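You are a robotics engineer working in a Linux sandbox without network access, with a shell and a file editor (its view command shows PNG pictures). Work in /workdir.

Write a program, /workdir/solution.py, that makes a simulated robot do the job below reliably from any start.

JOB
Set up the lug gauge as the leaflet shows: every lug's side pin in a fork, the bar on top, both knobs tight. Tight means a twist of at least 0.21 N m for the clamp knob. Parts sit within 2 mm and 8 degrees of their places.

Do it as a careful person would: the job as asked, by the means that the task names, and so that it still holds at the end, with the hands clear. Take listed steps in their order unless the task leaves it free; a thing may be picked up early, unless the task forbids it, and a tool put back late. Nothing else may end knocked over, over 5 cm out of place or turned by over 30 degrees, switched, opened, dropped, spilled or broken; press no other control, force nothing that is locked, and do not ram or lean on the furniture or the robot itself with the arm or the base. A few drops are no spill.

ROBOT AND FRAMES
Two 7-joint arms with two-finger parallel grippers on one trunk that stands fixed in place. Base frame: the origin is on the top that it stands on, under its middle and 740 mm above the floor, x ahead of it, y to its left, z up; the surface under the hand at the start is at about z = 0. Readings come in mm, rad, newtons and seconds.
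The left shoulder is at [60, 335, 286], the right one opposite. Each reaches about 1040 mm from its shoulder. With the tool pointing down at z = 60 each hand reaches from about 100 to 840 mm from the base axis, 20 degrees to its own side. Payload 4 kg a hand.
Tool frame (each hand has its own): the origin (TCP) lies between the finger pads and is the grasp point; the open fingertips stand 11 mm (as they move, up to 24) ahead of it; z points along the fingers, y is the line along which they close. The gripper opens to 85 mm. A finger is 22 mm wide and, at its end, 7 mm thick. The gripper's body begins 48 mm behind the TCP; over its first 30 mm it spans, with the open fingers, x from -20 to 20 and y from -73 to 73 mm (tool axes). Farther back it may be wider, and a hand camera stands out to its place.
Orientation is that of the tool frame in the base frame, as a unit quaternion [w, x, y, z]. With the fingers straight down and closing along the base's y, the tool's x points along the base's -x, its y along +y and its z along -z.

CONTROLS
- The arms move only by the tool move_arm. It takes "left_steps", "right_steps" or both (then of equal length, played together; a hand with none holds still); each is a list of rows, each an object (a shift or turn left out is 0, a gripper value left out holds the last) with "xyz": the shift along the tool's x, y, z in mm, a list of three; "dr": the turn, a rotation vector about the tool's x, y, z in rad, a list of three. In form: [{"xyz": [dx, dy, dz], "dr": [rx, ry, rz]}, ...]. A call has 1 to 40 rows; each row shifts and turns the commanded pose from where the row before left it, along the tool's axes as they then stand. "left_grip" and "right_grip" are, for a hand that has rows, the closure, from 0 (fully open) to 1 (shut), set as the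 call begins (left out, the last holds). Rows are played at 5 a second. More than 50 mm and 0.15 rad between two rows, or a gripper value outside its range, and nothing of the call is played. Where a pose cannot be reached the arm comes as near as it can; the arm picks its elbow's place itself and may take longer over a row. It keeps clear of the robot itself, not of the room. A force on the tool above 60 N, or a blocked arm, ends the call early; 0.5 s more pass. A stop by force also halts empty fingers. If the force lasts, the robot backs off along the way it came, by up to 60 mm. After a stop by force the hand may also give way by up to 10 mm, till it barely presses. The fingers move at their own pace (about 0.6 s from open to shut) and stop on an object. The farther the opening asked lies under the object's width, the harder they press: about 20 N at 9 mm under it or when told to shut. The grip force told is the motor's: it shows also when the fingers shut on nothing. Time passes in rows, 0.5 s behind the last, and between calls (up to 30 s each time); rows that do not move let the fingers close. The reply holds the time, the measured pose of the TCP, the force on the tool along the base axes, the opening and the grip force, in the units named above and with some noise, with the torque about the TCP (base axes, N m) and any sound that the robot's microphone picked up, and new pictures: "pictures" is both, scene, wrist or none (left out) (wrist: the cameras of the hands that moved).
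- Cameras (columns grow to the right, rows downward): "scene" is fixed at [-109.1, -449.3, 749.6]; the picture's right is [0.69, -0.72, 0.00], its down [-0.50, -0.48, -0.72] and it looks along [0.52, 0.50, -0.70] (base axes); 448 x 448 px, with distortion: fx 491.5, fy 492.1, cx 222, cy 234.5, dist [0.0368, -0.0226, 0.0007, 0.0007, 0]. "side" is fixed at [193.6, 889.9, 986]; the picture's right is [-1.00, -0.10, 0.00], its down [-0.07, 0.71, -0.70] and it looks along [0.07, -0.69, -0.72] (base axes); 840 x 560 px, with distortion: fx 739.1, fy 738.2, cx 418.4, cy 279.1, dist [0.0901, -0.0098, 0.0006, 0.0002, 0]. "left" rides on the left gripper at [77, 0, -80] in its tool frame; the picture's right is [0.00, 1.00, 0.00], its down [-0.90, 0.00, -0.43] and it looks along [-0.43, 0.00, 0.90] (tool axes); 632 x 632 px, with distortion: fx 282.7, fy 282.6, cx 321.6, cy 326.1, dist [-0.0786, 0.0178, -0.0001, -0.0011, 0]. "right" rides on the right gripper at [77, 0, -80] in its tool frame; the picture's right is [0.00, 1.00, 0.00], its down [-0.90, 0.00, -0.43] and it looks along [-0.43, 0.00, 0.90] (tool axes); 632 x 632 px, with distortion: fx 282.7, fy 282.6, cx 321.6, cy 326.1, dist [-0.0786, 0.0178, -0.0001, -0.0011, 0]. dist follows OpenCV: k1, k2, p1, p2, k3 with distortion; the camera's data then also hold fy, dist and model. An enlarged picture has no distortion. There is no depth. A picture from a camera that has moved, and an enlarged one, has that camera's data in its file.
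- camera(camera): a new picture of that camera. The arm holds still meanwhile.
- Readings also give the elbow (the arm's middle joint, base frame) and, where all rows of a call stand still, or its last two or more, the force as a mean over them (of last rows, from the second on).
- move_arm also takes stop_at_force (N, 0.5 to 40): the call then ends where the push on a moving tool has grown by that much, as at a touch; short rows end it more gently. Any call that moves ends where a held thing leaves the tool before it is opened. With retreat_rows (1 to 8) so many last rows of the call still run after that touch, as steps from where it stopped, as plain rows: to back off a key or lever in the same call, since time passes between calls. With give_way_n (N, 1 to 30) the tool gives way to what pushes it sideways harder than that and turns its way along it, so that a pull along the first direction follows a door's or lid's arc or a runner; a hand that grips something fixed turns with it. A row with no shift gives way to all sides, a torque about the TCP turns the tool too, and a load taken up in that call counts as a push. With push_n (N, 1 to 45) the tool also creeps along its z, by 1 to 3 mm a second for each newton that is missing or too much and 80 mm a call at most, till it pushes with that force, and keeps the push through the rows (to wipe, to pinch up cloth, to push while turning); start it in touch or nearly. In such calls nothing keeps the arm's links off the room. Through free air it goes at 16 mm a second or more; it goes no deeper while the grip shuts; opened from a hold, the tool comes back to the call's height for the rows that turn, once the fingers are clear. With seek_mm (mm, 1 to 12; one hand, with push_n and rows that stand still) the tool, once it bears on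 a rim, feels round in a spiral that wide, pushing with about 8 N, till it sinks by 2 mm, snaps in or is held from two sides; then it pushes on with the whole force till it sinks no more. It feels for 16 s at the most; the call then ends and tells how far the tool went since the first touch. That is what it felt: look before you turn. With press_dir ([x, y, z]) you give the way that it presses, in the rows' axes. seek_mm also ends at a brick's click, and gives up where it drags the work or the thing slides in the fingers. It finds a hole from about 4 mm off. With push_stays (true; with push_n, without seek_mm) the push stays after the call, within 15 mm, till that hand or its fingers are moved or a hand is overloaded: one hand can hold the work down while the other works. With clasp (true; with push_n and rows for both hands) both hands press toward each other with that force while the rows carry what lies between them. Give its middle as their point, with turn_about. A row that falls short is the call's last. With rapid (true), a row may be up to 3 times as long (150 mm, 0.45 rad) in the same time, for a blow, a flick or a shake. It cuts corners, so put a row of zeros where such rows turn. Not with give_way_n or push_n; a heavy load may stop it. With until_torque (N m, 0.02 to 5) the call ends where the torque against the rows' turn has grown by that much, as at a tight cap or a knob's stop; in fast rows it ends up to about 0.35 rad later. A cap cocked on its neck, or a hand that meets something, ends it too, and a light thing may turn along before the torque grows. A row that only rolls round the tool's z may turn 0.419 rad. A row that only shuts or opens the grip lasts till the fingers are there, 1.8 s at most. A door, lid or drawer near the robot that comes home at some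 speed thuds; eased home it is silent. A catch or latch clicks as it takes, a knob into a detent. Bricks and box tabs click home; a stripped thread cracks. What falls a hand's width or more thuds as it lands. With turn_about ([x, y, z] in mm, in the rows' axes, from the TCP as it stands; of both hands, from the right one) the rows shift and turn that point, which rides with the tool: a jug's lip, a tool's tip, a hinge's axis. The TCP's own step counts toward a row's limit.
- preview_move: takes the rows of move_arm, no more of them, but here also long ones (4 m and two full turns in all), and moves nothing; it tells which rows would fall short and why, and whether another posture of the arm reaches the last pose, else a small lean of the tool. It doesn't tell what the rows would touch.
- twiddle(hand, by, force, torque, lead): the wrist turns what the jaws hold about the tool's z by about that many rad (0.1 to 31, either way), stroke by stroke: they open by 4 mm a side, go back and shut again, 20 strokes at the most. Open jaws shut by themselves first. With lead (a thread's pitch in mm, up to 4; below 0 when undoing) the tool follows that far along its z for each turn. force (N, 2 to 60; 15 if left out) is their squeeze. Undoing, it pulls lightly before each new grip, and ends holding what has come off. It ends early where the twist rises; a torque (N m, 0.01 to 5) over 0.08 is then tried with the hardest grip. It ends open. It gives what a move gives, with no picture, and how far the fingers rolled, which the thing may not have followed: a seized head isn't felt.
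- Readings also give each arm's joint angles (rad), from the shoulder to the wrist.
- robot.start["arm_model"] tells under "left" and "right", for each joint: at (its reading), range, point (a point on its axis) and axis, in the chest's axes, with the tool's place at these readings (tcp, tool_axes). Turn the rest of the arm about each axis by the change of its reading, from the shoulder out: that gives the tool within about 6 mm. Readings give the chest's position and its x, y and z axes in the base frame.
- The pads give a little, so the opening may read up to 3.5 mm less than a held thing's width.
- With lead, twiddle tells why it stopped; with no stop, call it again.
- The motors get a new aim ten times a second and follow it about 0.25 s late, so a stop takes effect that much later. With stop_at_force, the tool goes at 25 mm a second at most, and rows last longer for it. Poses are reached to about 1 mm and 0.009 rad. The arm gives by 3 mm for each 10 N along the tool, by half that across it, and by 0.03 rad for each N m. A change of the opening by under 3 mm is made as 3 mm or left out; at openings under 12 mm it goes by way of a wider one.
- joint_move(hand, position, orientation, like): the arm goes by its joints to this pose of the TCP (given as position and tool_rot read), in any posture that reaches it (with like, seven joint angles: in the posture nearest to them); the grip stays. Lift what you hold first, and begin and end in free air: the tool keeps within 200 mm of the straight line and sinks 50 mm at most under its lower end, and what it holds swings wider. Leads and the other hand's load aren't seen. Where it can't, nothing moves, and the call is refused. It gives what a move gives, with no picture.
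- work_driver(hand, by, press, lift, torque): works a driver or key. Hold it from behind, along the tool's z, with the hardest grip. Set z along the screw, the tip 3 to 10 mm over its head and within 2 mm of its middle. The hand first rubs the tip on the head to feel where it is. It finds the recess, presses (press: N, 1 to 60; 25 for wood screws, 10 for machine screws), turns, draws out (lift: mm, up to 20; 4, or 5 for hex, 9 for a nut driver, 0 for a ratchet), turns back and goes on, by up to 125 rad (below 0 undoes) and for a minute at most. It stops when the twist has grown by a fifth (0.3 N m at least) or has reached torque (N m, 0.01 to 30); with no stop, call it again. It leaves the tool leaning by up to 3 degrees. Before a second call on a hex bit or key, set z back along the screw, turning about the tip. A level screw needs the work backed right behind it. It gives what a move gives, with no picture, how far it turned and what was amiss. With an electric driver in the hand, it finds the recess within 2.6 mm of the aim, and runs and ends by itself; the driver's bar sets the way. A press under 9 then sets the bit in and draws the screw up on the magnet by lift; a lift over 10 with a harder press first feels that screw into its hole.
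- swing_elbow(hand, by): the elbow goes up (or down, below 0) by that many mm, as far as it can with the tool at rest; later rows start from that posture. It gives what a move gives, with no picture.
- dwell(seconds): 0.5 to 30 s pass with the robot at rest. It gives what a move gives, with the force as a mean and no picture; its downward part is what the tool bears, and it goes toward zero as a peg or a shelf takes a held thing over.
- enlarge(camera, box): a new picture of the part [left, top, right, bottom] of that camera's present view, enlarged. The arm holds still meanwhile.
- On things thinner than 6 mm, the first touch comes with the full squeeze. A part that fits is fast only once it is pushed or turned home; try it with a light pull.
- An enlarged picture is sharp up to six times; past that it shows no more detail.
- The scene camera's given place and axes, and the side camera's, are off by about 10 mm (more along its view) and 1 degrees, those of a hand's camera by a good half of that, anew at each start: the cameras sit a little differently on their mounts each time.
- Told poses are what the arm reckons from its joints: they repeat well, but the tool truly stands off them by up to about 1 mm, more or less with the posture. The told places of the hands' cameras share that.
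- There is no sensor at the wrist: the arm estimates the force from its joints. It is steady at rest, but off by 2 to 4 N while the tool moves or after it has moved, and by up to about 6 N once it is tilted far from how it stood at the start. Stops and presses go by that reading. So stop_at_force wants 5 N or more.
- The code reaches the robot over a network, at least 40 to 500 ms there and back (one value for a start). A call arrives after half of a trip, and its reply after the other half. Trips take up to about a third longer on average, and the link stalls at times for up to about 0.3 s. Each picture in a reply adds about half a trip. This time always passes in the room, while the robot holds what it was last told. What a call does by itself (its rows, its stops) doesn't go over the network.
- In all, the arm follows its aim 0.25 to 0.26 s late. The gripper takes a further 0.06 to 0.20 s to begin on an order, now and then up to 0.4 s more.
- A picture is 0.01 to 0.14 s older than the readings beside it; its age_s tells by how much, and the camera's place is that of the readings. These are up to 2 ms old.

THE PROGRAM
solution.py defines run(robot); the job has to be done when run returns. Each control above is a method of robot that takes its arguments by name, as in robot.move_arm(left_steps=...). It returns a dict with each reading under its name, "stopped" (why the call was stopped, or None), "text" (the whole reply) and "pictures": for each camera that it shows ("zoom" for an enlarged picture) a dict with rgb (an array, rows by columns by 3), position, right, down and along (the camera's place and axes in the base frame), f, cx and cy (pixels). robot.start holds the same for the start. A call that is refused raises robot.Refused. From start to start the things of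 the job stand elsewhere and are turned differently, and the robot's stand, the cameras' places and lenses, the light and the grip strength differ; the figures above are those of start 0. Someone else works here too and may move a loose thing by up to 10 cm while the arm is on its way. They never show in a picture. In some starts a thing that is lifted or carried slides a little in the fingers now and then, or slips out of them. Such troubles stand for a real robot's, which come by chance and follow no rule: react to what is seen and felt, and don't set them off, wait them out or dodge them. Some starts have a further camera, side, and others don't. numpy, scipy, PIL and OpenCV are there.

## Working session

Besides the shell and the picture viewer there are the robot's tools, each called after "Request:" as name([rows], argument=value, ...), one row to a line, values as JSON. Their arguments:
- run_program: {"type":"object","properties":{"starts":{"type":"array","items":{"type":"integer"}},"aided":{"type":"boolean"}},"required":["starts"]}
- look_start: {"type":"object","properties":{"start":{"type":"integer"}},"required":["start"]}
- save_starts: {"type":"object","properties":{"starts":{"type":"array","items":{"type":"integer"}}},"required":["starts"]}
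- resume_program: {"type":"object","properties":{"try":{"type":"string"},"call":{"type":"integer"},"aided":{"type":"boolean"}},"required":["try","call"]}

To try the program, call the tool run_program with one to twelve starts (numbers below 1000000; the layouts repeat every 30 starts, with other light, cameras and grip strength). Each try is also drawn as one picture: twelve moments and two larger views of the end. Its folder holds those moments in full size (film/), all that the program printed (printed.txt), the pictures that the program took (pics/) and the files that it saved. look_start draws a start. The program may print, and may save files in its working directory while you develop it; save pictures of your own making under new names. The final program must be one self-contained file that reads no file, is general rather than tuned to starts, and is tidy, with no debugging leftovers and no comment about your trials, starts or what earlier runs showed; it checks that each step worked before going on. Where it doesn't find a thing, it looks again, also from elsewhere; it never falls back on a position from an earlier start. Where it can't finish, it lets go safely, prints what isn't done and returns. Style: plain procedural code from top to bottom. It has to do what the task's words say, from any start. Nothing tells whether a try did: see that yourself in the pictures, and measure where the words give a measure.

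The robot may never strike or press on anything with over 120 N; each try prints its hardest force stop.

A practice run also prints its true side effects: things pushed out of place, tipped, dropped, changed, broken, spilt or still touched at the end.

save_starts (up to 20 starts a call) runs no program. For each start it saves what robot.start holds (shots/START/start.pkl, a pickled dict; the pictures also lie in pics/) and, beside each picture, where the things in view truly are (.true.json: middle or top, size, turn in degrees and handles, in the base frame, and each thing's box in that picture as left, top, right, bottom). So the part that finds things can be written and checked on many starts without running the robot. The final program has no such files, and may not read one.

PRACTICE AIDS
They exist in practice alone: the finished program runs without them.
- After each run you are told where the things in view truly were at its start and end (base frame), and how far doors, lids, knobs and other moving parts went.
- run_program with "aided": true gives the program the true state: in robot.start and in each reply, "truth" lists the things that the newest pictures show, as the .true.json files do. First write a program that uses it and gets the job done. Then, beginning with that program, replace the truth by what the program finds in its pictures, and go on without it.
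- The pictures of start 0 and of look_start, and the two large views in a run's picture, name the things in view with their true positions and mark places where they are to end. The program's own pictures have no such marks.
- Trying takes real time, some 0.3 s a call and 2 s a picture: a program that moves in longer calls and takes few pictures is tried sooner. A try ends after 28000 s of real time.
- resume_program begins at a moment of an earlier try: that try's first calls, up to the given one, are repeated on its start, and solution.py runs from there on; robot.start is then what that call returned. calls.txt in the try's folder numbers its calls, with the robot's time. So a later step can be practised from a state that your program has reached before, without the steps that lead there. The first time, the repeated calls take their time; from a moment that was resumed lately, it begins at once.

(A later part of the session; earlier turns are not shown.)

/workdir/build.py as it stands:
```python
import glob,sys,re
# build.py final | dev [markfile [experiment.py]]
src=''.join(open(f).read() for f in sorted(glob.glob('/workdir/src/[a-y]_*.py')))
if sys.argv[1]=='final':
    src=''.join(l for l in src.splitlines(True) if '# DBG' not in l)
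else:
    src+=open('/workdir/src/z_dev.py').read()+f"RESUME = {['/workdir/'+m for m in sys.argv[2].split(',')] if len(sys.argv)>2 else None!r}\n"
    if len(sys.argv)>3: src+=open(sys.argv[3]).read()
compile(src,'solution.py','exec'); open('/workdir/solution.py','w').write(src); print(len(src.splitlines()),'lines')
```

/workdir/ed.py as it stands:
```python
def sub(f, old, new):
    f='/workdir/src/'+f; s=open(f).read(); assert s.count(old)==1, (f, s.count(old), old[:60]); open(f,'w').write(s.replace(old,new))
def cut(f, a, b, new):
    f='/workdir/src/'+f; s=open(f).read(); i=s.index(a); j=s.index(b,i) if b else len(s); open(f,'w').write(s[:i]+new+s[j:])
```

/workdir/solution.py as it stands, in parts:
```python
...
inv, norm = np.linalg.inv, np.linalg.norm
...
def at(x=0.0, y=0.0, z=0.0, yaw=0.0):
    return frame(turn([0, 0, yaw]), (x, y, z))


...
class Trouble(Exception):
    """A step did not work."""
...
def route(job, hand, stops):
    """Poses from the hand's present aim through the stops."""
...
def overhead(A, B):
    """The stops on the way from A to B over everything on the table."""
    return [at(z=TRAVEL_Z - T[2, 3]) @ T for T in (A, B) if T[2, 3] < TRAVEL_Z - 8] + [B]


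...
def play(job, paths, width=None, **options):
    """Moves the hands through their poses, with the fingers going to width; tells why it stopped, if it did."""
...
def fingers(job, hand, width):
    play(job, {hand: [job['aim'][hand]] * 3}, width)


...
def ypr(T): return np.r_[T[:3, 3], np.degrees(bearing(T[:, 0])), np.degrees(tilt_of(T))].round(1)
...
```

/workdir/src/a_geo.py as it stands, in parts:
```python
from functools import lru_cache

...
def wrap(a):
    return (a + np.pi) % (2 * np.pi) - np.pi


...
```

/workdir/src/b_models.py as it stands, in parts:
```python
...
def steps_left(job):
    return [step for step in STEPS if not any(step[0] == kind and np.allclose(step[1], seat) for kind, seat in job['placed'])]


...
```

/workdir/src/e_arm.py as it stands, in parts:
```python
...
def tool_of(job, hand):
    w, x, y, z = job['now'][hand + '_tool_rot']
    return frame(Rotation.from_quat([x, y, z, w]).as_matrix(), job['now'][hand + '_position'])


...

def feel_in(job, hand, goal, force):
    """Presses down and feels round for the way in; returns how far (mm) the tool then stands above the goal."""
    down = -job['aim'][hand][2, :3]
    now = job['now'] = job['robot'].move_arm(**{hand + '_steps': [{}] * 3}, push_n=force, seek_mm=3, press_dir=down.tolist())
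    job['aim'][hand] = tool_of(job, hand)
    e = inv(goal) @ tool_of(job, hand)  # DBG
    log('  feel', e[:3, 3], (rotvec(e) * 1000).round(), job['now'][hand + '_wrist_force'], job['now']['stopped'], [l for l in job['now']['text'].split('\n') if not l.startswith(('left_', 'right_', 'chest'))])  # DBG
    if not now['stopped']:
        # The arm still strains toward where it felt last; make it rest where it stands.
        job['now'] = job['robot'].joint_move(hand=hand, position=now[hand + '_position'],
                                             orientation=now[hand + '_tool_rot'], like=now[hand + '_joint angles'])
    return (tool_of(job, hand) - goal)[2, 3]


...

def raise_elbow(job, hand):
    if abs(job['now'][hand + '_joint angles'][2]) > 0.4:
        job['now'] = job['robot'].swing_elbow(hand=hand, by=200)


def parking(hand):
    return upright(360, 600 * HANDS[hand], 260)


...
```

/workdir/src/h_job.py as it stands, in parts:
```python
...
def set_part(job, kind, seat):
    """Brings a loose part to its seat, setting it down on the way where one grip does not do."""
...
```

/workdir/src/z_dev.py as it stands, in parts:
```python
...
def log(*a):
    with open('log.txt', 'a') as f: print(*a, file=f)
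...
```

```bash
cd /workdir && python - <<'EOF'
from ed import *
sub('a_geo.py','from functools import lru_cache','from contextlib import suppress\nfrom functools import lru_cache')
sub('e_arm.py','''def feel_in(''','''def take_posture(job, hand, angles):
    """Brings the arm to rest, by its joints, in the posture nearest to these angles that keeps the tool where it is."""
    now, robot = job['now'], job['robot']
    with suppress(robot.Refused):
        job['now'] = robot.joint_move(hand=hand, position=now[hand + '_position'], orientation=now[hand + '_tool_rot'],
                                      like=[float(a) for a in angles])
    log('posture', hand, now[hand + '_joint angles'], job['now'][hand + '_joint angles'], job['now']['stopped'])  # DBG


def feel_in(''')
sub('e_arm.py','''    now = job['now'] = job['robot'].move_arm(**{hand + '_steps': [{}] * 3}''','''    job['now'] = job['robot'].move_arm(**{hand + '_steps': [{}] * 3}''')
sub('e_arm.py','''    if not now['stopped']:
        # The arm still strains toward where it felt last; make it rest where it stands.
        job['now'] = job['robot'].joint_move(hand=hand, position=now[hand + '_position'],
                                             orientation=now[hand + '_tool_rot'], like=now[hand + '_joint angles'])
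''','''    if not job['now']['stopped']:
        # The arm still strains toward where it felt last.
        take_posture(job, hand, job['now'][hand + '_joint angles'])
''')
sub('e_arm.py','''def raise_elbow(job, hand):
    if abs(job['now'][hand + '_joint angles'][2]) > 0.4:
        job['now'] = job['robot'].swing_elbow(hand=hand, by=200)
''','''def raise_elbow(job, hand):
    """Swings the elbow up. A shoulder that has flipped over costs reach, so it is turned back while the hand is high."""
    if abs(job['now'][hand + '_joint angles'][2]) > 0.4:
        job['now'] = job['robot'].swing_elbow(hand=hand, by=200)
    q = job['now'][hand + '_joint angles']
    if abs(q[2]) > 2 and tool_of(job, hand)[2, 3] > 190:
        take_posture(job, hand, [wrap(q[0] + np.pi), -q[1], wrap(q[2] + np.pi), *q[3:]])
''')
EOF
cat > x3.py <<'EOF'
def experiment(job):
    kind, seat = steps_left(job)[0]
    set_part(job, kind, seat)
EOF
python build.py dev runs/033_start104/mark262.pkl x3.py
```

```text
1601 lines
```

Request:
resume_program(try="033_start104", call=262)

```text
start 104: the program ran to its end; ended at 490 s after 29 calls; force stops 0; side effects: none; picture: runs/034_start104/film.png
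truly, at the start (base frame, mm): gauge base middle [320.0, 140.0, 42.0], turned -90.0 degrees; plated lug middle [372.0, 345.0, 22.0], turned 166.0 degrees; plated lug middle [310.0, 313.0, 21.0], turned 162.0 degrees; plated lug middle [247.0, 345.0, 22.0], turned 174.0 degrees; nest block middle [179.0, 292.0, 20.0], turned 176.0 degrees; plated lug middle [335.0, -42.0, 19.0], turned 120.0 degrees; plated lug middle [283.0, -55.0, 22.0], turned -84.0 degrees; plated lug middle [418.0, -59.0, 18.0], turned -87.0 degrees; nest block middle [200.0, 3.0, 20.0], turned 53.0 degrees; gauge bar middle [407.0, 140.0, 23.0], turned -90.0 degrees; clamp knob middle [349.0, 451.0, 18.0], turned -62.0 degrees; clamp knob middle [308.0, -232.0, 8.0], turned -111.0 degrees; gauge leaflet middle [571.0, 117.0, 133.0], turned -89.0 degrees; gauge kit board middle [295.0, 140.0, 9.0], turned -90.0 degrees; white tray middle [555.0, 680.0, 15.0], turned -90.0 degrees
truly, at the end (base frame, mm): gauge base middle [320.0, 140.0, 42.0], turned -90.0 degrees; plated lug middle [321.0, 195.0, 46.0], turned 180.0 degrees; plated lug middle [321.0, 162.0, 46.0], turned -179.0 degrees; plated lug middle [321.0, 228.0, 46.0], turned 180.0 degrees; nest block middle [318.0, 195.0, 36.0], turned -90.0 degrees; plated lug middle [321.0, 52.0, 46.0], turned -180.0 degrees; plated lug middle [321.0, 85.0, 46.0], turned 180.0 degrees; plated lug middle [321.0, 118.0, 46.0], turned -180.0 degrees; nest block middle [318.0, 85.0, 36.0], turned -90.0 degrees; gauge bar middle [329.0, 141.0, 55.0], turned -90.0 degrees; clamp knob middle [329.0, 268.0, 75.0], turned -150.0 degrees; clamp knob middle [329.0, 12.0, 75.0], turned 150.0 degrees; gauge kit board middle [296.0, 140.0, 9.0], turned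 -90.0 degrees; gauge leaflet middle [571.0, 117.0, 133.0], turned -89.0 degrees; white tray middle [555.0, 680.0, 15.0], turned -90.0 degrees; yellow cloth middle [319.0, -402.0, 18.0], its own corners [[252.0, -336.0, 1.0], [216.0, -421.0, 21.0], [419.0, -431.0, 3.0], [354.0, -300.0, 1.0]], 34% lying open
```

```bash
cd /workdir; cut -c1-200 runs/034_start104/log.txt | head -8; sed -n 262,268p runs/034_start104/calls.txt
```

```text
/workdir/runs/033_start104/mark262.pkl 438.0
posture right [1.81, -0.323, 2.423, 1.714, 0.227, 1.192, 0.555] [-1.222, 0.339, -0.653, 1.681, 0.22, 1.194, 0.518] None
close knob right [ 309.1 -231.8    0.5    8.9    1.6] 0.64
plan right 0.4 pitch 0 tcp [ 0.   0.  29.6] open 38.8 twist 1.59 -0.66 span 266.0
pregrasp [-0.54  0.39 -0.29] [0.45 0.88 0.13] 0.7
  press [0.32 0.5  0.08] [-1.  1. -4.] [-1.4, -0.1, 0.1]
grip 28.9 37.9 [-1.3, 0.1, 0.4]
hover 40 held [-1.12  0.11  0.7 ] [ 0.55 -0.83 -0.  ] 0.68 base [1.56 0.29 0.19] 0.41 0.47 28.9
262 438.0 s enlarge
263 441.5 s move_arm
264 443.9 s swing_elbow
265 452.6 s joint_move
266 452.8 s preview_move
267 456.3 s move_arm
268 456.5 s enlarge
```

```bash
cd /workdir && cat build.py; cat > x4.py <<'EOF'

# practice only: lets parts fall on the way, to exercise the recovery
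_place = place
DROPS = {'seen': set()}
def place(job, hand, seat):
    if 'rng' not in DROPS:
        DROPS['rng'] = np.random.default_rng(int(abs(job['base'][0, 3] * 1e6)) % 100000)
        r = DROPS['rng']; DROPS['at'] = {int(r.choice([0, 1, 8])), *map(int, r.choice(range(2, 8), 2, replace=False)), int(r.choice([9, 10]))}
    n, r = len(job['placed']), DROPS['rng']
    if n in DROPS['at'] and n not in DROPS['seen']:
        DROPS['seen'].add(n)
        goal = at(z=30) @ job['base'] @ seat @ inv(job['held']['T'])
        poses = route(job, hand, overhead(job['aim'][hand], goal))
        k = int(r.integers(2, len(poses) - 1))
        play(job, {hand: poses[:k + 1]})
        log('DROP', job['held']['kind'], ypr(inv(job['base']) @ poses[k] @ job['held']['T']))
        play(job, {hand: poses[k:k + 2] + [poses[k + 1]] * 3}, job['held']['way']['open'])
        fingers(job, hand, 0)
        raise Trouble('test drop ' + job['held']['kind'])
    _place(job, hand, seat)
EOF
python build.py dev; cat x4.py >> solution.py
```

```text
import glob,sys,re
# build.py final | dev [markfile [experiment.py]]
src=''.join(open(f).read() for f in sorted(glob.glob('/workdir/src/[a-y]_*.py')))
if sys.argv[1]=='final':
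    src=''.join(l for l in src.splitlines(True) if '# DBG' not in l)
else:
    src+=open('/workdir/src/z_dev.py').read()+f"RESUME = {['/workdir/'+m for m in sys.argv[2].split(',')] if len(sys.argv)>2 else None!r}\n"
    if len(sys.argv)>3: src+=open(sys.argv[3]).read()
compile(src,'solution.py','exec'); open('/workdir/solution.py','w').write(src); print(len(src.splitlines()),'lines')
1598 lines
```

Request:
run_program(starts=[83,84,85,86,87,88,89,90,91,92])

```text
start 83: the program ran to its end; ended at 1209 s after 484 calls; force stops 0; side effects: none; picture: runs/035_start83/film.png
truly, at the start (base frame, mm): gauge base middle [373.0, -7.0, 42.0], turned -93.0 degrees; plated lug middle [470.0, 196.0, 18.0], turned -144.0 degrees; plated lug middle [381.0, 185.0, 22.0], turned -106.0 degrees; plated lug middle [321.0, 179.0, 22.0], turned 61.0 degrees; nest block middle [225.0, 237.0, 20.0], turned -173.0 degrees; plated lug middle [449.0, -214.0, 20.0], turned -16.0 degrees; plated lug middle [345.0, -181.0, 22.0], turned 23.0 degrees; plated lug middle [290.0, -208.0, 22.0], turned -177.0 degrees; nest block middle [263.0, -32.0, 20.0], turned 70.0 degrees; gauge bar middle [460.0, -11.0, 23.0], turned -93.0 degrees; clamp knob middle [372.0, 306.0, 18.0], turned -23.0 degrees; clamp knob middle [443.0, -262.0, 18.0], turned 150.0 degrees; gauge leaflet middle [620.0, -20.0, 133.0], turned -90.0 degrees; gauge kit board middle [348.0, -5.0, 9.0], turned -93.0 degrees; white tray middle [605.0, 530.0, 15.0], turned -90.0 degrees
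truly, at the end (base frame, mm): gauge base middle [373.0, -7.0, 42.0], turned -93.0 degrees; plated lug middle [374.0, 15.0, 46.0], turned 177.0 degrees; plated lug middle [377.0, 81.0, 46.0], turned 177.0 degrees; plated lug middle [376.0, 48.0, 46.0], turned 177.0 degrees; nest block middle [373.0, 48.0, 36.0], turned -93.0 degrees; plated lug middle [409.0, -260.0, 12.0], turned -83.0 degrees; plated lug middle [372.0, -29.0, 46.0], turned 177.0 degrees; plated lug middle [371.0, -61.0, 46.0], turned 178.0 degrees; nest block middle [368.0, -62.0, 36.0], turned -93.0 degrees; gauge bar middle [460.0, -11.0, 23.0], turned -93.0 degrees; clamp knob middle [372.0, 306.0, 18.0], turned -23.0 degrees; clamp knob middle [443.0, -262.0, 18.0], turned 150.0 degrees; yellow cloth middle [369.0, -552.0, 18.0], its own corners [[302.0, -486.0, 1.0], [266.0, -571.0, 21.0], [469.0, -581.0, 3.0], [404.0, -450.0, 1.0]], 34% lying open; white tray middle [605.0, 530.0, 15.0], turned -90.0 degrees
Setback: the part is no longer where it was
Setback: test drop black
Setback: test drop black
Setback: stopped in row 16 (right hand): the held thing left the tool; the commanded pose is now the measured one
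Setback: no grasp fits the black part
Setback: no grasp fits the black part
Setback: no grasp fits the black part
Setback: no grasp fits the black part
Setback: no grasp fits the black part
Setback: no grasp fits the black part
Not done. Parts not set: black, bar, knob, knob - the knobs may not be tight.

start 84: the program ran to its end; ended at 1533 s after 712 calls; force stops 0; side effects: none; picture: runs/035_start84/film.png
truly, at the start (base frame, mm): gauge base middle [335.0, 30.0, 42.0], turned -90.0 degrees; plated lug middle [374.0, 251.0, 22.0], turned -170.0 degrees; plated lug middle [260.0, 253.0, 22.0], turned 95.0 degrees; plated lug middle [259.0, 187.0, 18.0], turned 161.0 degrees; nest block middle [139.0, 143.0, 16.0], turned 140.0 degrees; plated lug middle [257.0, -129.0, 18.0], turned -94.0 degrees; plated lug middle [306.0, -182.0, 22.0], turned -5.0 degrees; plated lug middle [262.0, -175.0, 22.0], turned -174.0 degrees; nest block middle [196.0, -39.0, 20.0], turned -72.0 degrees; gauge bar middle [422.0, 30.0, 23.0], turned -90.0 degrees; clamp knob middle [432.0, 282.0, 18.0], turned 42.0 degrees; clamp knob middle [350.0, -282.0, 18.0], turned -117.0 degrees; gauge leaflet middle [570.0, -1.0, 133.0], turned -89.0 degrees; gauge kit board middle [310.0, 30.0, 9.0], turned -90.0 degrees
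truly, at the end (base frame, mm): gauge base middle [335.0, 30.0, 42.0], turned -90.0 degrees; plated lug middle [336.0, 84.0, 46.0], turned -180.0 degrees; plated lug middle [336.0, 52.0, 46.0], turned -180.0 degrees; plated lug middle [336.0, 117.0, 46.0], turned 180.0 degrees; nest block middle [333.0, 85.0, 36.0], turned -90.0 degrees; plated lug middle [336.0, -58.0, 46.0], turned -180.0 degrees; plated lug middle [336.0, 9.0, 46.0], turned 180.0 degrees; plated lug middle [336.0, -25.0, 46.0], turned 180.0 degrees; nest block middle [333.0, -25.0, 36.0], turned -90.0 degrees; gauge bar middle [345.0, 30.0, 55.0], turned -90.0 degrees; clamp knob middle [344.0, 158.0, 75.0], turned 0.0 degrees; clamp knob middle [344.0, -98.0, 75.0], turned -150.0 degrees; yellow cloth middle [319.0, -502.0, 18.0], its own corners [[252.0, -436.0, 1.0], [216.0, -521.0, 21.0], [419.0, -531.0, 3.0], [354.0, -400.0, 1.0]], 34% lying open; white tray middle [555.0, 580.0, 15.0], turned -90.0 degrees
Setback: test drop red
Setback: no red part was found
Setback: test drop black
Setback: test drop black
Setback: the fingers met something
Setback: test drop knob
Setback: no knob part was found
Setback: the arm fell short of its aim
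Setback: the arm fell short of its aim
Setback: the arm fell short of its aim
Setback: the arm fell short of its aim
Setback: the arm fell short of its aim
Not done. Parts not set: knob - the knobs may not be tight.

start 85: the program ran to its end; ended at 1749 s after 706 calls; force stops 0; side effects: none; picture: runs/035_start85/film.png
truly, at the start (base frame, mm): gauge base middle [335.0, 30.0, 42.0], turned -90.0 degrees; plated lug middle [260.0, 52.0, 18.0], turned 115.0 degrees; plated lug middle [267.0, 176.0, 18.0], turned -160.0 degrees; plated lug middle [262.0, 235.0, 22.0], turned 174.0 degrees; nest block middle [162.0, 143.0, 18.0], turned -80.0 degrees; plated lug middle [359.0, -171.0, 22.0], turned -82.0 degrees; plated lug middle [293.0, -194.0, 22.0], turned -146.0 degrees; plated lug middle [438.0, -156.0, 18.0], turned -111.0 degrees; nest block middle [190.0, -147.0, 20.0], turned -78.0 degrees; gauge bar middle [422.0, 30.0, 23.0], turned -90.0 degrees; clamp knob middle [358.0, 330.0, 18.0], turned -146.0 degrees; clamp knob middle [407.0, -296.0, 18.0], turned -89.0 degrees; gauge leaflet middle [573.0, 48.0, 133.0], turned -90.0 degrees; gauge kit board middle [310.0, 30.0, 9.0], turned -90.0 degrees
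truly, at the end (base frame, mm): gauge base middle [286.0, 98.0, 42.0], turned -113.0 degrees; plated lug middle [294.0, 119.0, 46.0], turned 157.0 degrees; plated lug middle [306.0, 149.0, 46.0], turned 157.0 degrees; plated lug middle [319.0, 179.0, 46.0], turned 158.0 degrees; nest block middle [304.0, 150.0, 36.0], turned -113.0 degrees; plated lug middle [277.0, 79.0, 46.0], turned 158.0 degrees; plated lug middle [252.0, 18.0, 46.0], turned 158.0 degrees; plated lug middle [265.0, 48.0, 46.0], turned 158.0 degrees; nest block middle [262.0, 49.0, 36.0], turned -112.0 degrees; gauge bar middle [294.0, 95.0, 57.0], turned -113.0 degrees; clamp knob middle [343.0, 213.0, 67.0], turned -21.0 degrees; clamp knob middle [245.0, -24.0, 72.0], turned 139.0 degrees; yellow cloth middle [319.0, -502.0, 18.0], its own corners [[252.0, -436.0, 1.0], [216.0, -521.0, 21.0], [420.0, -531.0, 3.0], [354.0, -400.0, 1.0]], 34% lying open; white tray middle [555.0, 580.0, 15.0], turned -90.0 degrees
Setback: test drop red
Setback: the part is no longer where it was
Setback: test drop gold
Setback: test drop black
Setback: test drop knob
Setback: a knob part has left its seat
Setback: the arm fell short of its aim
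While putting a part down: stopped in row 11 (left hand): the held thing left the tool; the commanded pose is now the measured one
Setback: the base was not found
Setback: the arm fell short of its aim
While putting a part down: stopped in row 9 (left hand): the arm was blocked (hand on something outside); the commanded pose is now the measured one
Setback: the arm fell short of its aim
While putting a part down: the arm fell short of its aim
Setback: no knob part was found
Not done. Parts not set: knob - the knobs may not be tight.

start 86: the program ran to its end; ended at 976 s after 449 calls; force stops 0; side effects: none; picture: runs/035_start86/film.png
truly, at the start (base frame, mm): gauge base middle [387.0, -8.0, 42.0], turned -90.0 degrees; plated lug middle [480.0, 192.0, 18.0], turned -73.0 degrees; plated lug middle [401.0, 181.0, 22.0], turned 44.0 degrees; plated lug middle [306.0, 174.0, 22.0], turned -107.0 degrees; nest block middle [253.0, 98.0, 20.0], turned 17.0 degrees; plated lug middle [425.0, -210.0, 22.0], turned -52.0 degrees; plated lug middle [482.0, -216.0, 18.0], turned -152.0 degrees; plated lug middle [367.0, -217.0, 22.0], turned -27.0 degrees; nest block middle [250.0, -34.0, 20.0], turned -38.0 degrees; gauge bar middle [474.0, -8.0, 23.0], turned -90.0 degrees; clamp knob middle [460.0, 261.0, 18.0], turned -102.0 degrees; clamp knob middle [404.0, -323.0, 18.0], turned -141.0 degrees; gauge leaflet middle [621.0, -77.0, 133.0], turned -89.0 degrees; gauge kit board middle [362.0, -8.0, 9.0], turned -90.0 degrees; yellow cloth middle [369.0, -552.0, 18.0], its own corners [[302.0, -486.0, 1.0], [266.0, -571.0, 21.0], [469.0, -581.0, 3.0], [404.0, -450.0, 1.0]], 34% lying open
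truly, at the end (base frame, mm): gauge base middle [387.0, -8.0, 42.0], turned -90.0 degrees; plated lug middle [388.0, 79.0, 46.0], turned 180.0 degrees; plated lug middle [387.0, 13.0, 46.0], turned -180.0 degrees; plated lug middle [387.0, 46.0, 46.0], turned 180.0 degrees; nest block middle [385.0, 47.0, 36.0], turned -90.0 degrees; plated lug middle [388.0, -64.0, 46.0], turned -180.0 degrees; plated lug middle [388.0, -30.0, 46.0], turned -180.0 degrees; plated lug middle [303.0, -167.0, 12.0], turned -122.0 degrees; nest block middle [385.0, -63.0, 36.0], turned -90.0 degrees; gauge bar middle [474.0, -8.0, 23.0], turned -90.0 degrees; clamp knob middle [460.0, 261.0, 18.0], turned -102.0 degrees; clamp knob middle [404.0, -323.0, 18.0], turned -141.0 degrees; yellow cloth middle [369.0, -552.0, 18.0], its own corners [[302.0, -486.0, 1.0], [266.0, -571.0, 21.0], [469.0, -581.0, 3.0], [404.0, -450.0, 1.0]], 34% lying open; white tray middle [605.0, 530.0, 15.0], turned -90.0 degrees
Setback: test drop red
Setback: the part is no longer where it was
Setback: test drop black
Setback: test drop black
Setback: no grasp fits the black part
Setback: no grasp fits the black part
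Setback: no grasp fits the black part
Setback: no grasp fits the black part
Setback: no grasp fits the black part
Not done. Parts not set: black, bar, knob, knob - the knobs may not be tight.

start 87: the program ran to its end; ended at 1282 s after 519 calls; force stops 0; side effects: none; picture: runs/035_start87/film.png
truly, at the start (base frame, mm): gauge base middle [382.0, -29.0, 42.0], turned -91.0 degrees; plated lug middle [298.0, 45.0, 18.0], turned -126.0 degrees; plated lug middle [482.0, 163.0, 18.0], turned -162.0 degrees; plated lug middle [386.0, 188.0, 22.0], turned 156.0 degrees; nest block middle [200.0, 129.0, 17.0], turned 118.0 degrees; plated lug middle [429.0, -235.0, 22.0], turned -167.0 degrees; plated lug middle [364.0, -233.0, 22.0], turned 159.0 degrees; plated lug middle [303.0, -249.0, 22.0], turned 154.0 degrees; nest block middle [232.0, -160.0, 20.0], turned 33.0 degrees; gauge bar middle [469.0, -31.0, 23.0], turned -91.0 degrees; clamp knob middle [310.0, 259.0, 18.0], turned -127.0 degrees; clamp knob middle [321.0, -344.0, 18.0], turned -35.0 degrees; gauge leaflet middle [622.0, -3.0, 133.0], turned -89.0 degrees; gauge kit board middle [357.0, -28.0, 9.0], turned -91.0 degrees; yellow cloth middle [369.0, -552.0, 18.0], its own corners [[302.0, -486.0, 1.0], [266.0, -571.0, 21.0], [469.0, -581.0, 3.0], [404.0, -450.0, 1.0]], 34% lying open
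truly, at the end (base frame, mm): gauge base middle [382.0, -29.0, 42.0], turned -91.0 degrees; plated lug middle [382.0, -7.0, 46.0], turned 179.0 degrees; plated lug middle [384.0, 59.0, 46.0], turned 179.0 degrees; plated lug middle [384.0, 26.0, 46.0], turned 179.0 degrees; nest block middle [381.0, 26.0, 36.0], turned -91.0 degrees; plated lug middle [380.0, -117.0, 46.0], turned 179.0 degrees; plated lug middle [381.0, -51.0, 46.0], turned 179.0 degrees; plated lug middle [381.0, -84.0, 46.0], turned 179.0 degrees; nest block middle [378.0, -84.0, 36.0], turned -91.0 degrees; gauge bar middle [391.0, -29.0, 55.0], turned -91.0 degrees; clamp knob middle [388.0, -157.0, 67.0], turned 57.0 degrees; clamp knob middle [394.0, 99.0, 67.0], turned -82.0 degrees; yellow cloth middle [369.0, -552.0, 18.0], its own corners [[302.0, -486.0, 1.0], [266.0, -571.0, 21.0], [469.0, -581.0, 3.0], [404.0, -450.0, 1.0]], 34% lying open; white tray middle [605.0, 530.0, 15.0], turned -90.0 degrees
Setback: test drop red
Setback: test drop gold
Setback: test drop black
Setback: test drop knob
The gauge is set up and both knobs are tight.

start 88: the program ran to its end; ended at 1305 s after 539 calls; force stops 0; side effects: none; picture: runs/035_start88/film.png
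truly, at the start (base frame, mm): gauge base middle [338.0, 44.0, 42.0], turned -90.0 degrees; plated lug middle [390.0, 248.0, 22.0], turned 166.0 degrees; plated lug middle [326.0, 249.0, 22.0], turned -160.0 degrees; plated lug middle [273.0, 200.0, 18.0], turned -106.0 degrees; nest block middle [200.0, 190.0, 20.0], turned -81.0 degrees; plated lug middle [388.0, -161.0, 22.0], turned -166.0 degrees; plated lug middle [439.0, -169.0, 18.0], turned -67.0 degrees; plated lug middle [277.0, -128.0, 18.0], turned 170.0 degrees; nest block middle [202.0, -117.0, 20.0], turned 92.0 degrees; gauge bar middle [425.0, 44.0, 23.0], turned -90.0 degrees; clamp knob middle [376.0, 302.0, 18.0], turned 107.0 degrees; clamp knob middle [421.0, -254.0, 18.0], turned 116.0 degrees; gauge leaflet middle [578.0, 5.0, 133.0], turned -90.0 degrees; gauge kit board middle [313.0, 44.0, 9.0], turned -90.0 degrees; white tray middle [555.0, 580.0, 15.0], turned -90.0 degrees
truly, at the end (base frame, mm): gauge base middle [338.0, 44.0, 42.0], turned -90.0 degrees; plated lug middle [338.0, 66.0, 46.0], turned 179.0 degrees; plated lug middle [339.0, 131.0, 46.0], turned 180.0 degrees; plated lug middle [339.0, 98.0, 46.0], turned 179.0 degrees; nest block middle [336.0, 99.0, 36.0], turned -90.0 degrees; plated lug middle [338.0, 22.0, 46.0], turned 180.0 degrees; plated lug middle [338.0, -12.0, 46.0], turned 180.0 degrees; plated lug middle [337.0, -44.0, 46.0], turned 180.0 degrees; nest block middle [335.0, -11.0, 36.0], turned -90.0 degrees; gauge bar middle [347.0, 43.0, 55.0], turned -90.0 degrees; clamp knob middle [346.0, -84.0, 67.0], turned -47.0 degrees; clamp knob middle [348.0, 172.0, 67.0], turned -1.0 degrees; yellow cloth middle [319.0, -502.0, 18.0], its own corners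 [[252.0, -436.0, 1.0], [216.0, -521.0, 21.0], [419.0, -531.0, 3.0], [354.0, -400.0, 1.0]], 34% lying open; white tray middle [555.0, 580.0, 15.0], turned -90.0 degrees
Setback: test drop red
Setback: the part is no longer where it was
Setback: test drop black
Setback: test drop black
Setback: test drop knob
The gauge is set up and both knobs are tight.

start 89: the program ran to its end; ended at 918 s after 383 calls; force stops 0; side effects: none; picture: runs/035_start89/film.png
truly, at the start (base frame, mm): gauge base middle [313.0, 23.0, 42.0], turned 87.0 degrees; plated lug middle [431.0, 212.0, 18.0], turned 100.0 degrees; plated lug middle [350.0, 227.0, 22.0], turned 137.0 degrees; plated lug middle [274.0, 205.0, 20.0], turned 116.0 degrees; nest block middle [167.0, 208.0, 18.0], turned 116.0 degrees; plated lug middle [353.0, -172.0, 22.0], turned -160.0 degrees; plated lug middle [435.0, -145.0, 18.0], turned 98.0 degrees; plated lug middle [271.0, -178.0, 22.0], turned -53.0 degrees; nest block middle [232.0, -36.0, 20.0], turned -90.0 degrees; gauge bar middle [427.0, 38.0, 23.0], turned -90.0 degrees; clamp knob middle [354.0, 292.0, 18.0], turned 54.0 degrees; clamp knob middle [381.0, -242.0, 18.0], turned 167.0 degrees; gauge leaflet middle [577.0, 52.0, 133.0], turned -91.0 degrees; gauge kit board middle [315.0, 38.0, 9.0], turned -90.0 degrees; yellow cloth middle [319.0, -502.0, 18.0], its own corners [[252.0, -436.0, 1.0], [216.0, -521.0, 21.0], [419.0, -531.0, 3.0], [354.0, -400.0, 1.0]], 34% lying open
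truly, at the end (base frame, mm): gauge base middle [313.0, 23.0, 42.0], turned 87.0 degrees; plated lug middle [311.0, 2.0, 46.0], turned -3.0 degrees; plated lug middle [309.0, -31.0, 46.0], turned -3.0 degrees; plated lug middle [250.0, 174.0, 12.0], turned 79.0 degrees; nest block middle [312.0, -32.0, 36.0], turned 87.0 degrees; plated lug middle [353.0, -172.0, 22.0], turned -160.0 degrees; plated lug middle [435.0, -145.0, 18.0], turned 98.0 degrees; plated lug middle [271.0, -178.0, 22.0], turned -53.0 degrees; nest block middle [319.0, 78.0, 36.0], turned 87.0 degrees; gauge bar middle [427.0, 38.0, 23.0], turned -90.0 degrees; clamp knob middle [354.0, 292.0, 18.0], turned 54.0 degrees; clamp knob middle [381.0, -242.0, 18.0], turned 167.0 degrees; yellow cloth middle [319.0, -502.0, 18.0], its own corners [[252.0, -436.0, 1.0], [216.0, -521.0, 21.0], [419.0, -531.0, 3.0], [354.0, -400.0, 1.0]], 34% lying open; white tray middle [555.0, 580.0, 15.0], turned -90.0 degrees
Setback: test drop red
Setback: test drop gold
Setback: test drop gold
Setback: no grasp fits the gold part
Setback: no grasp fits the gold part
Setback: no grasp fits the gold part
Setback: no grasp fits the gold part
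Setback: no grasp fits the gold part
Setback: no grasp fits the gold part
Not done. Parts not set: gold, black, black, black, bar, knob, knob - the knobs may not be tight.

start 90: the program ran to its end; ended at 966 s after 481 calls; force stops 0; side effects: none; picture: runs/035_start90/film.png
truly, at the start (base frame, mm): gauge base middle [335.0, -20.0, 42.0], turned -90.0 degrees; plated lug middle [247.0, 92.0, 18.0], turned -46.0 degrees; plated lug middle [257.0, 142.0, 18.0], turned 98.0 degrees; plated lug middle [390.0, 203.0, 22.0], turned 88.0 degrees; nest block middle [139.0, 101.0, 16.0], turned 140.0 degrees; plated lug middle [372.0, -206.0, 22.0], turned 137.0 degrees; plated lug middle [322.0, -225.0, 22.0], turned 160.0 degrees; plated lug middle [262.0, -225.0, 22.0], turned -174.0 degrees; nest block middle [213.0, -143.0, 20.0], turned -23.0 degrees; gauge bar middle [422.0, -20.0, 23.0], turned -90.0 degrees; clamp knob middle [279.0, 326.0, 8.0], turned 0.0 degrees; clamp knob middle [429.0, -274.0, 18.0], turned -16.0 degrees; gauge leaflet middle [569.0, -20.0, 133.0], turned -90.0 degrees; gauge kit board middle [310.0, -20.0, 9.0], turned -90.0 degrees
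truly, at the end (base frame, mm): gauge base middle [335.0, -20.0, 42.0], turned -90.0 degrees; plated lug middle [335.0, 2.0, 46.0], turned 180.0 degrees; plated lug middle [335.0, 68.0, 46.0], turned 179.0 degrees; plated lug middle [279.0, 78.0, 24.0], turned -8.0 degrees; nest block middle [332.0, 35.0, 36.0], turned -90.0 degrees; plated lug middle [335.0, -108.0, 46.0], turned 180.0 degrees; plated lug middle [335.0, -75.0, 46.0], turned 180.0 degrees; plated lug middle [336.0, -42.0, 46.0], turned -180.0 degrees; nest block middle [333.0, -75.0, 36.0], turned -90.0 degrees; gauge bar middle [422.0, -20.0, 23.0], turned -90.0 degrees; clamp knob middle [279.0, 326.0, 8.0], turned 0.0 degrees; clamp knob middle [429.0, -274.0, 18.0], turned -16.0 degrees; yellow cloth middle [319.0, -552.0, 18.0], its own corners [[252.0, -486.0, 1.0], [216.0, -571.0, 21.0], [420.0, -581.0, 3.0], [354.0, -450.0, 1.0]], 34% lying open; white tray middle [555.0, 530.0, 15.0], turned -90.0 degrees
Setback: test drop gold
Setback: test drop gold
Setback: a gold part has left its seat
Setback: the part or its seat is not as expected
Setback: the gold part did not go into its seat
Setback: the gold part did not go into its seat
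Setback: a gold part has left its seat
Setback: the part is not between the fingers
Not done. Parts not set: gold, bar, knob, knob - the knobs may not be tight.

start 91: the program ran to its end; ended at 1741 s after 637 calls; force stops 0; side effects: none; picture: runs/035_start91/film.png
truly, at the start (base frame, mm): gauge base middle [361.0, 8.0, 42.0], turned -85.0 degrees; plated lug middle [402.0, 187.0, 22.0], turned -113.0 degrees; plated lug middle [448.0, 200.0, 18.0], turned 65.0 degrees; plated lug middle [332.0, 191.0, 22.0], turned -164.0 degrees; nest block middle [224.0, 111.0, 20.0], turned 88.0 degrees; plated lug middle [471.0, -176.0, 18.0], turned -86.0 degrees; plated lug middle [366.0, -197.0, 22.0], turned 165.0 degrees; plated lug middle [306.0, -203.0, 22.0], turned -169.0 degrees; nest block middle [253.0, -125.0, 20.0], turned -16.0 degrees; gauge bar middle [447.0, 16.0, 23.0], turned -85.0 degrees; clamp knob middle [288.0, 274.0, 18.0], turned -108.0 degrees; clamp knob middle [428.0, -330.0, 9.0], turned 54.0 degrees; gauge leaflet middle [620.0, 48.0, 133.0], turned -90.0 degrees; gauge kit board middle [336.0, 5.0, 9.0], turned -85.0 degrees; yellow cloth middle [369.0, -552.0, 18.0], its own corners [[302.0, -486.0, 1.0], [266.0, -571.0, 21.0], [469.0, -581.0, 3.0], [404.0, -450.0, 1.0]], 34% lying open
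truly, at the end (base frame, mm): gauge base middle [361.0, 8.0, 42.0], turned -85.0 degrees; plated lug middle [359.0, 29.0, 46.0], turned -175.0 degrees; plated lug middle [353.0, 95.0, 46.0], turned -175.0 degrees; plated lug middle [356.0, 62.0, 46.0], turned -175.0 degrees; nest block middle [353.0, 62.0, 36.0], turned -85.0 degrees; plated lug middle [366.0, -47.0, 46.0], turned -175.0 degrees; plated lug middle [363.0, -14.0, 46.0], turned -175.0 degrees; plated lug middle [369.0, -80.0, 46.0], turned -175.0 degrees; nest block middle [363.0, -47.0, 36.0], turned -85.0 degrees; gauge bar middle [370.0, 8.0, 55.0], turned -85.0 degrees; clamp knob middle [381.0, -119.0, 67.0], turned 41.0 degrees; clamp knob middle [358.0, 136.0, 68.0], turned 122.0 degrees; yellow cloth middle [369.0, -552.0, 18.0], its own corners [[302.0, -486.0, 1.0], [266.0, -571.0, 21.0], [469.0, -581.0, 3.0], [404.0, -450.0, 1.0]], 34% lying open; white tray middle [605.0, 530.0, 15.0], turned -90.0 degrees
Setback: test drop gold
Setback: test drop black
Setback: no black part was found
Setback: test drop bar
Setback: test drop knob
Setback: the part sits askew in the fingers
While putting a part down: the arm fell short of its aim
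The gauge is set up and both knobs are tight.

start 92: the program ran to its end; ended at 1455 s after 575 calls; force stops 0; side effects: none; picture: runs/035_start92/film.png
truly, at the start (base frame, mm): gauge base middle [385.0, 130.0, 42.0], turned -90.0 degrees; plated lug middle [474.0, 323.0, 18.0], turned 90.0 degrees; plated lug middle [425.0, 318.0, 22.0], turned 105.0 degrees; plated lug middle [312.0, 335.0, 22.0], turned 174.0 degrees; nest block middle [279.0, 238.0, 20.0], turned 88.0 degrees; plated lug middle [319.0, -15.0, 18.0], turned -146.0 degrees; plated lug middle [372.0, -75.0, 22.0], turned 160.0 degrees; plated lug middle [292.0, -78.0, 22.0], turned 103.0 degrees; nest block middle [231.0, -22.0, 20.0], turned -93.0 degrees; gauge bar middle [472.0, 130.0, 23.0], turned -90.0 degrees; clamp knob middle [439.0, 446.0, 18.0], turned 89.0 degrees; clamp knob middle [367.0, -224.0, 8.0], turned -96.0 degrees; gauge leaflet middle [614.0, 33.0, 133.0], turned -90.0 degrees; gauge kit board middle [360.0, 130.0, 9.0], turned -90.0 degrees; yellow cloth middle [369.0, -402.0, 18.0], its own corners [[302.0, -336.0, 1.0], [266.0, -421.0, 21.0], [469.0, -431.0, 3.0], [404.0, -300.0, 1.0]], 34% lying open
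truly, at the end (base frame, mm): gauge base middle [385.0, 130.0, 42.0], turned -90.0 degrees; plated lug middle [386.0, 217.0, 46.0], turned 179.0 degrees; plated lug middle [385.0, 151.0, 46.0], turned 180.0 degrees; plated lug middle [386.0, 185.0, 46.0], turned -180.0 degrees; nest block middle [383.0, 185.0, 36.0], turned -90.0 degrees; plated lug middle [386.0, 42.0, 46.0], turned 180.0 degrees; plated lug middle [386.0, 108.0, 46.0], turned -179.0 degrees; plated lug middle [386.0, 75.0, 46.0], turned 179.0 degrees; nest block middle [383.0, 75.0, 36.0], turned -90.0 degrees; gauge bar middle [395.0, 130.0, 55.0], turned -90.0 degrees; clamp knob middle [394.0, 258.0, 67.0], turned -48.0 degrees; clamp knob middle [394.0, 2.0, 67.0], turned 91.0 degrees; yellow cloth middle [369.0, -402.0, 18.0], its own corners [[302.0, -336.0, 1.0], [266.0, -421.0, 21.0], [469.0, -431.0, 3.0], [404.0, -300.0, 1.0]], 34% lying open; white tray middle [605.0, 680.0, 15.0], turned -90.0 degrees
Setback: test drop white
Setback: test drop gold
Setback: the part is not between the fingers
Setback: test drop black
Setback: test drop knob
The gauge is set up and both knobs are tight.
```

```bash
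cd /workdir; grep -h -E "^DROP" runs/035_*/log.txt | wc -l; for s in 83 86 89; do grep -B2 -m1 "TROUBLE no grasp" runs/035_start$s/log.txt | cut -c1-120; grep -B3 -m1 "TROUBLE no grasp" runs/035_start$s/log.txt | grep mark; done; echo; for s in 83 84 85 86 87 88 89 90 91 92; do awk -v s=$s '/^DROP/{d=$2} /^close/{if(d!="" && $NF>0.42){print s,$0; d=""}}' runs/035_start$s/log.txt; done | cut -c1-80
```

```text
34
close black right [380.6 -24.7  38.8 177.4   0.5] 0.66
close black right [ 409.7 -256.5   24.3  -83.7  143.3] 0.6
TROUBLE no grasp fits the black part 783.4
close black right [ 384.8  -11.7   32.4 -179.9   99. ] 0.33
close black right [ 307.  -164.    23.4 -122.1  143.5] 0.53
TROUBLE no grasp fits the black part 657.8
===== gold 507.3
close gold left [251.2 169.8  24.1  79.1 143.3] 0.62
TROUBLE no grasp fits the gold part 513.8
mark step 238 d 50

83 close black right [ 338.3 -189.3   14.9   22.5    0.3] 0.63
83 close black right [330.5 -91.3  16.7 -95.6  91. ] 0.56
84 close red right [ 230.7  105.3   10.1 -131.5    0.1] 0.63
84 close black left [ 297.9 -187.4   14.8   -4.7    0.5] 0.61
84 close black left [ 253.6 -107.    15.8 -110.4   91.4] 0.53
84 close knob left [432.7 281.9  10.2  12.1   0.6] 0.57
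85 close white left [ 189.9 -146.3   10.5  -78.3    0.1] 0.67
85 close gold right [ 260.7  132.4   10.7 -143.6    0.7] 0.63
85 close black left [ 316.7 -135.6   10.7 -173.8    0.2] 0.61
85 close knob left [358.  330.3  10.7   3.8   0.6] 0.64
86 close red left [263.7  93.6  10.4   5.6   0.2] 0.67
86 close black right [ 488.8 -207.6   10.4 -151.9    0.2] 0.58
86 close black right [397.5 -58.3  38.2 180.    0.3] 0.62
87 close red right [283.   80.   10.7  22.9   0.4] 0.7
87 close gold left [ 482.   153.6   10.5 -165.4    0.5] 0.56
87 close black right [ 374.5 -231.3   15.3  158.8    0.5] 0.71
87 close knob right [ 354.2 -157.2   26.4   23.2    1.3] 0.67
88 close red right [298.6 122.5  23.3 -90.4  32.6] 0.59
88 close black left [ 430.9 -163.5   10.6  -67.6    0.2] 0.58
88 close black left [ 295.4 -110.9   10.7  170.1    0.3] 0.6
88 close knob left [372.1 246.7  14.    6.4   0.7] 0.63
89 close red right [283.3  19.1  27.1  93.7   0.5] 0.49
89 close gold left [428.2 201.8  11.3 100.2   0.8] 0.62
89 close gold left [336.7  86.5  39.   83.4   0.6] 0.59
90 close gold left [259.1  84.4  11.  -66.7   0.2] 0.52
90 close gold right [345.3  30.   39.6 179.6   0.7] 0.62
91 close gold left [ 398.5  153.4   10.7 -105.3    0.6] 0.47
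91 close black right [ 465.9 -167.9   10.3  -86.4    0.2] 0.6
91 close bar right [434.   14.   19.5  94.9   0.5] 0.75
91 close knob right [ 428.4 -328.7    1.8   -5.    14.5] 0.65
92 close white left [283.5  10.5  11.9 -91.9   3.6] 0.49
92 close gold left [439.  236.4  10.7 -12.9   0.4] 0.52
92 close black left [ 376.6   31.1   38.7 -169.     0.4] 0.6
92 close knob right [ 367.2 -215.5    0.1   22.1    0.7] 0.62
```

```bash
cd /workdir && sed -n '/DROP knob/,$p' runs/035_start84/log.txt | grep -E "^(DROP|TROUBLE|close|rise|plan|grip|mark|survey|hover|lack)" | head -24 | cut -c1-150; echo; sed -n '/DROP knob/,$p' runs/035_start85/log.txt | grep -E "^(DROP|TROUBLE|close|rise|plan|grip|mark|twiddle|lack)" | head -34 | cut -c1-130
```

```text
DROP knob [ 75.   11.3  74.2 123.8   0.1]
TROUBLE test drop knob 1083.3
survey knob [[435, 282, 18], [335, -15, 39], [314, 58, 30], [116, -300, 6], [369, 22, 41]]
rise right - [0.   0.01 5.23] 0.13 bar [-0.27  0.63 -0.01] 0.78 1123.8
mark step 516 d 113
close knob right [ 333.6 -286.7   15.6    2.6   94.4] 0.16
close knob left [432.7 281.9  10.2  12.1   0.6] 0.57
plan left 0.0 pitch 0 tcp [ 0.   0.  29.6] open 38.8 twist -0.95 -1.28 span 380.0
grip 28.8 37.6 [0.3, 0.5, 1.5]
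hover 40 held [-1.03 -0.02  1.22] [-0.06  1.05  0.03] 0.71 base [-0.47  1.09 -0.61] 0.39 0.45 28.8
hover 19 held [-0.04  0.02  0.05] [-0.08  0.1   0.01] 0.69 base [ 0.17  0.39 -0.21] 0.05 0.51 28.8
lack 0.75
rise left - [-0.12  0.09  8.42] 0.55 bar [0.2  1.51 0.86] 0.67 1184.7
mark step 547 d 121
close knob left [344.3   5.6  43.6  21.1  33.2] 0.22
close knob left [324.2  46.2  31.6 128.3  92.1] 0.24
close knob left [373.3  37.8  49.4 -89.2  88.4] 0.27
close knob left [337.1 156.   54.6  -1.4  11.5] 0.25
TROUBLE no knob part was found 1257.3
survey knob [[345, -15, 55], [108, -311, 0], [117, -313, 17], [325, -50, 28], [330, 18, 31]]
mark step 593 d 131
close knob left [344.  -12.2  60.6   8.9   0.8] 0.65
plan left 0.0 pitch 0 tcp [ 0.   0.  29.6] open 38.8 twist -0.27 -1.37 span 458.0
grip 28.8 38.0 [0.5, 0.7, 1.4]

DROP knob [-30.8  22.4  74.6 137.4   0.1]
TROUBLE test drop knob 813.6
rise right - [-0.01  0.   -2.7 ] 0.18 bar [-0.13 -0.12  0.2 ] 0.74 852.9
mark step 401 d 89
close knob right [ 395.3 -291.    31.    -6.9   95.8] 0.15
close knob left [358.  330.3  10.7   3.8   0.6] 0.64
plan left 0.0 pitch 0 tcp [ 0.   0.  29.6] open 38.8 twist -1.22 -1.27 span 302.0
grip 28.8 38.2 [-0.7, 0.0, 0.8]
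lack -0.25
rise left - [-0.2   0.22  7.8 ] 0.6 bar [-0.54 -0.07  0.5 ] 0.74 915.3
mark step 430 d 97
close knob left [386.5  92.9   5.7   6.6   0.4] 0.56
plan left 0.6 pitch 0 tcp [ 0.   0.  29.6] open 38.8 twist 0.5 -0.84 span 409.0
grip 28.8 37.4 [-0.8, -0.8, 1.2]
lack 0.66
rise left + [-0.38 -0.01  2.51] 0.53 bar [0.49 0.2  0.34] 0.71 951.6
mark clamp 453 d 103
rise left + [-0.35 -0.02  2.48] 0.53 bar [-0.    0.03  0.38] 0.71 954.1
twiddle 5.9 0.15 [ 0.78 -0.53  1.36] ['time_s: 982.8', 'fingers rolled: 5.934', 'strokes: 3']
rise left - [-0.33 -0.07  7.66] 0.58 bar [-0.5  -0.33  0.5 ] 0.75 991.1
twiddle 18.0 0.15 [ 0.32 -1.16  2.99] ['time_s: 1060.9', 'fingers rolled: 17.104', 'strokes: 6']
rise left - [-0.32 -0.07  4.29] 0.56 bar [0.38 0.08 0.51] 0.74 1076.9
twiddle 15.0 0.15 [ 0.24 -0.67  3.22] ['time_s: 1142.2', 'fingers rolled: 15.045', 'strokes: 6']
rise left + [-0.32  0.    1.25] 0.52 bar [0.33 0.21 0.31] 0.71 1149.6
twiddle 2.2 0.15 [ 0.47 -0.77 -0.58] ['time_s: 1161.7', 'fingers rolled: 2.199', 'strokes: 2']
rise left - [-0.31 -0.07  1.31] 0.54 bar [-0.47 -0.16  0.47] 0.76 1168.2
twiddle 2.2 0.15 [ 0.38 -0.43  0.64] ['time_s: 1180.2', 'fingers rolled: 2.199', 'strokes: 2']
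rise left - [-0.33 -0.08  0.81] 0.54 bar [ 0.11 -0.15  0.44] 0.77 1186.4
twiddle 2.2 0.15 [-0.23 -0.78  0.94] ['time_s: 1200.9', 'fingers rolled: 2.199', 'strokes: 2']
rise left + [-0.3   0.03  0.92] 0.49 bar [0.35 0.07 0.19] 0.73 1207.5
twiddle 2.2 0.15 [-0.02 -0.51  0.5 ] ['time_s: 1219.3', 'fingers rolled: 2.199', 'strokes: 2']
rise left + [-0.31  0.01  0.4 ] 0.51 bar [-0.22  0.24  0.31] 0.71 1226.0
twiddle 2.2 0.15 [ 0.3  -0.17  0.08] ['time_s: 1240.7', 'fingers rolled: 2.199', 'strokes: 2']
rise left - [-0.33 -0.07  0.42] 0.55 bar [-0.17 -0.4   0.56] 0.74 1245.7
```

```bash
cd /workdir && sed -n '/mark step 593/,$p' runs/035_start84/log.txt | grep -E "^(DROP|TROUBLE|close|rise|plan|grip|mark|hover|lack|MISS|posture|  feel|preview)" | head -18 | tail -14| cut -c1-190; echo; sed -n '/1245.7/,$p' runs/035_start85/log.txt | grep -E "^(DROP|TROUBLE|close|rise|plan|grip|mark|twiddle|lack)" | head -18 | cut -c1-150; sed -n '/mark step 430/,/mark clamp/p' runs/035_start85/log.txt | grep -E "hover|press" | cut -c1-150
```

```text
grip 28.8 38.0 [0.5, 0.7, 1.4]
hover 40 held [-1.28 -0.03 -3.17] [ 0.1   0.54 -0.01] 0.71 base [-1.36  0.95  0.08] 0.19 0.48 28.8
hover 19 held [-0.01 -0.01  0.  ] [-0.01  0.14  0.01] 0.69 base [ 0.35 -0.1  -0.21] -0.18 0.38 28.8
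lack -1.0
MISS [345.3 -98.9 115.1   0.  180. ] [ 0.41 -0.54  0.26] [0.   0.   0.11] [-1.587, -1.525, -1.141, 1.513, 1.593, -2.002, -3.06] ulder); short by 0.0 mm and 0.105 rad)
TROUBLE the arm fell short of its aim 1352.7
MISS [345.3 -98.8 114.7  -0.  180. ] [ -6.9  -10.9  -19.34] [-0.    0.    0.08] [-1.548, -1.424, -1.222, 1.543, 1.714, -1.922, -3.058] er); short by 13.0 mm and 0.087 rad)
TROUBLE the arm fell short of its aim 1394.2
MISS [345.3 -98.9 114.7   0.  180. ] [ -5.76 -10.56 -19.71] [-0.    0.    0.08] [-1.555, -1.442, -1.194, 1.539, 1.695, -1.946, -3.061] der); short by 14.0 mm and 0.087 rad)
TROUBLE the arm fell short of its aim 1439.1
MISS [345.3 -98.9 114.8   0.  180. ] [ -6.2  -10.68 -18.35] [-0.   -0.    0.08] [-1.552, -1.436, -1.206, 1.541, 1.702, -1.936, -3.058] oulder); short by 13.0 mm and 0.087 rad)
TROUBLE the arm fell short of its aim 1484.3
MISS [345.3 -98.8 114.9   0.  180. ] [ -6.42 -11.11 -19.69] [-0.01 -0.    0.07] [-1.552, -1.428, -1.215, 1.545, 1.709, -1.929, -3.063] r); short by 13.0 mm and 0.087 rad)
TROUBLE the arm fell short of its aim 1523.8

rise left - [-0.33 -0.07  0.42] 0.55 bar [-0.17 -0.4   0.56] 0.74 1245.7
twiddle 2.2 0.15 [ 0.01 -0.77  0.94] ['time_s: 1257.9', 'fingers rolled: 2.199', 'strokes: 2']
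rise left - [-0.22 -0.04  0.04] 0.59 bar [-0.02  0.41  0.4 ] 0.74 1264.0
twiddle 2.2 0.15 [ 0.13 -0.46  0.27] ['time_s: 1276.0', 'fingers rolled: 2.199', 'strokes: 2']
rise left + [ 0.02 -0.01  8.06] 0.18 bar [-1.23  1.62  0.4 ] 0.54 1282.6
TROUBLE a knob part has left its seat 1282.6
rise left + [ 0.02 -0.    7.95] 0.19 bar [-1.94  1.33  0.4 ] 0.55 1326.5
mark step 544 d 117
close knob left [344.  -97.6  60.4   2.1   0.3] 0.63
plan left 0.0 pitch 0 tcp [ 0.   0.  29.6] open 38.8 twist -0.28 -1.36 span 529.0
grip 28.8 38.1 [-0.2, -0.3, 1.9]
TROUBLE the arm fell short of its aim 1343.2
TROUBLE the base was not found 1366.9
rise left + [ 0.    0.01 -2.45] 0.13 bar [-1.58  2.4   0.31] 0.5 1413.5
mark step 593 d 123
close knob left [331.3 -91.4  78.8  27.2  89.5] 0.05
close knob left [225.9 -58.6  60.5 -78.1   0.8] 0.62
plan left 0.0 pitch 0 tcp [ 0.   0.  29.6] open 38.8 twist 1.64 0.97 span 438.0
  press [ 0.46  0.18 -0.05] [-2.  0. -1.] [-0.8, -0.8, 1.1]
hover 40 held [-0.49 -0.   -2.42] [-0.05  1.07  0.  ] 0.63 base [0.8  1.04 0.38] 0.1 0.54 28.8
hover 19 held [-0.03  0.    0.01] [-0.07  0.02  0.01] 0.6 base [ 0.14 -1.19  0.46] 0.06 0.63 28.8
  press [-0.3   0.13 -0.66] [ 1. -1.  2.] [0.7, 0.6, 2.3]
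```

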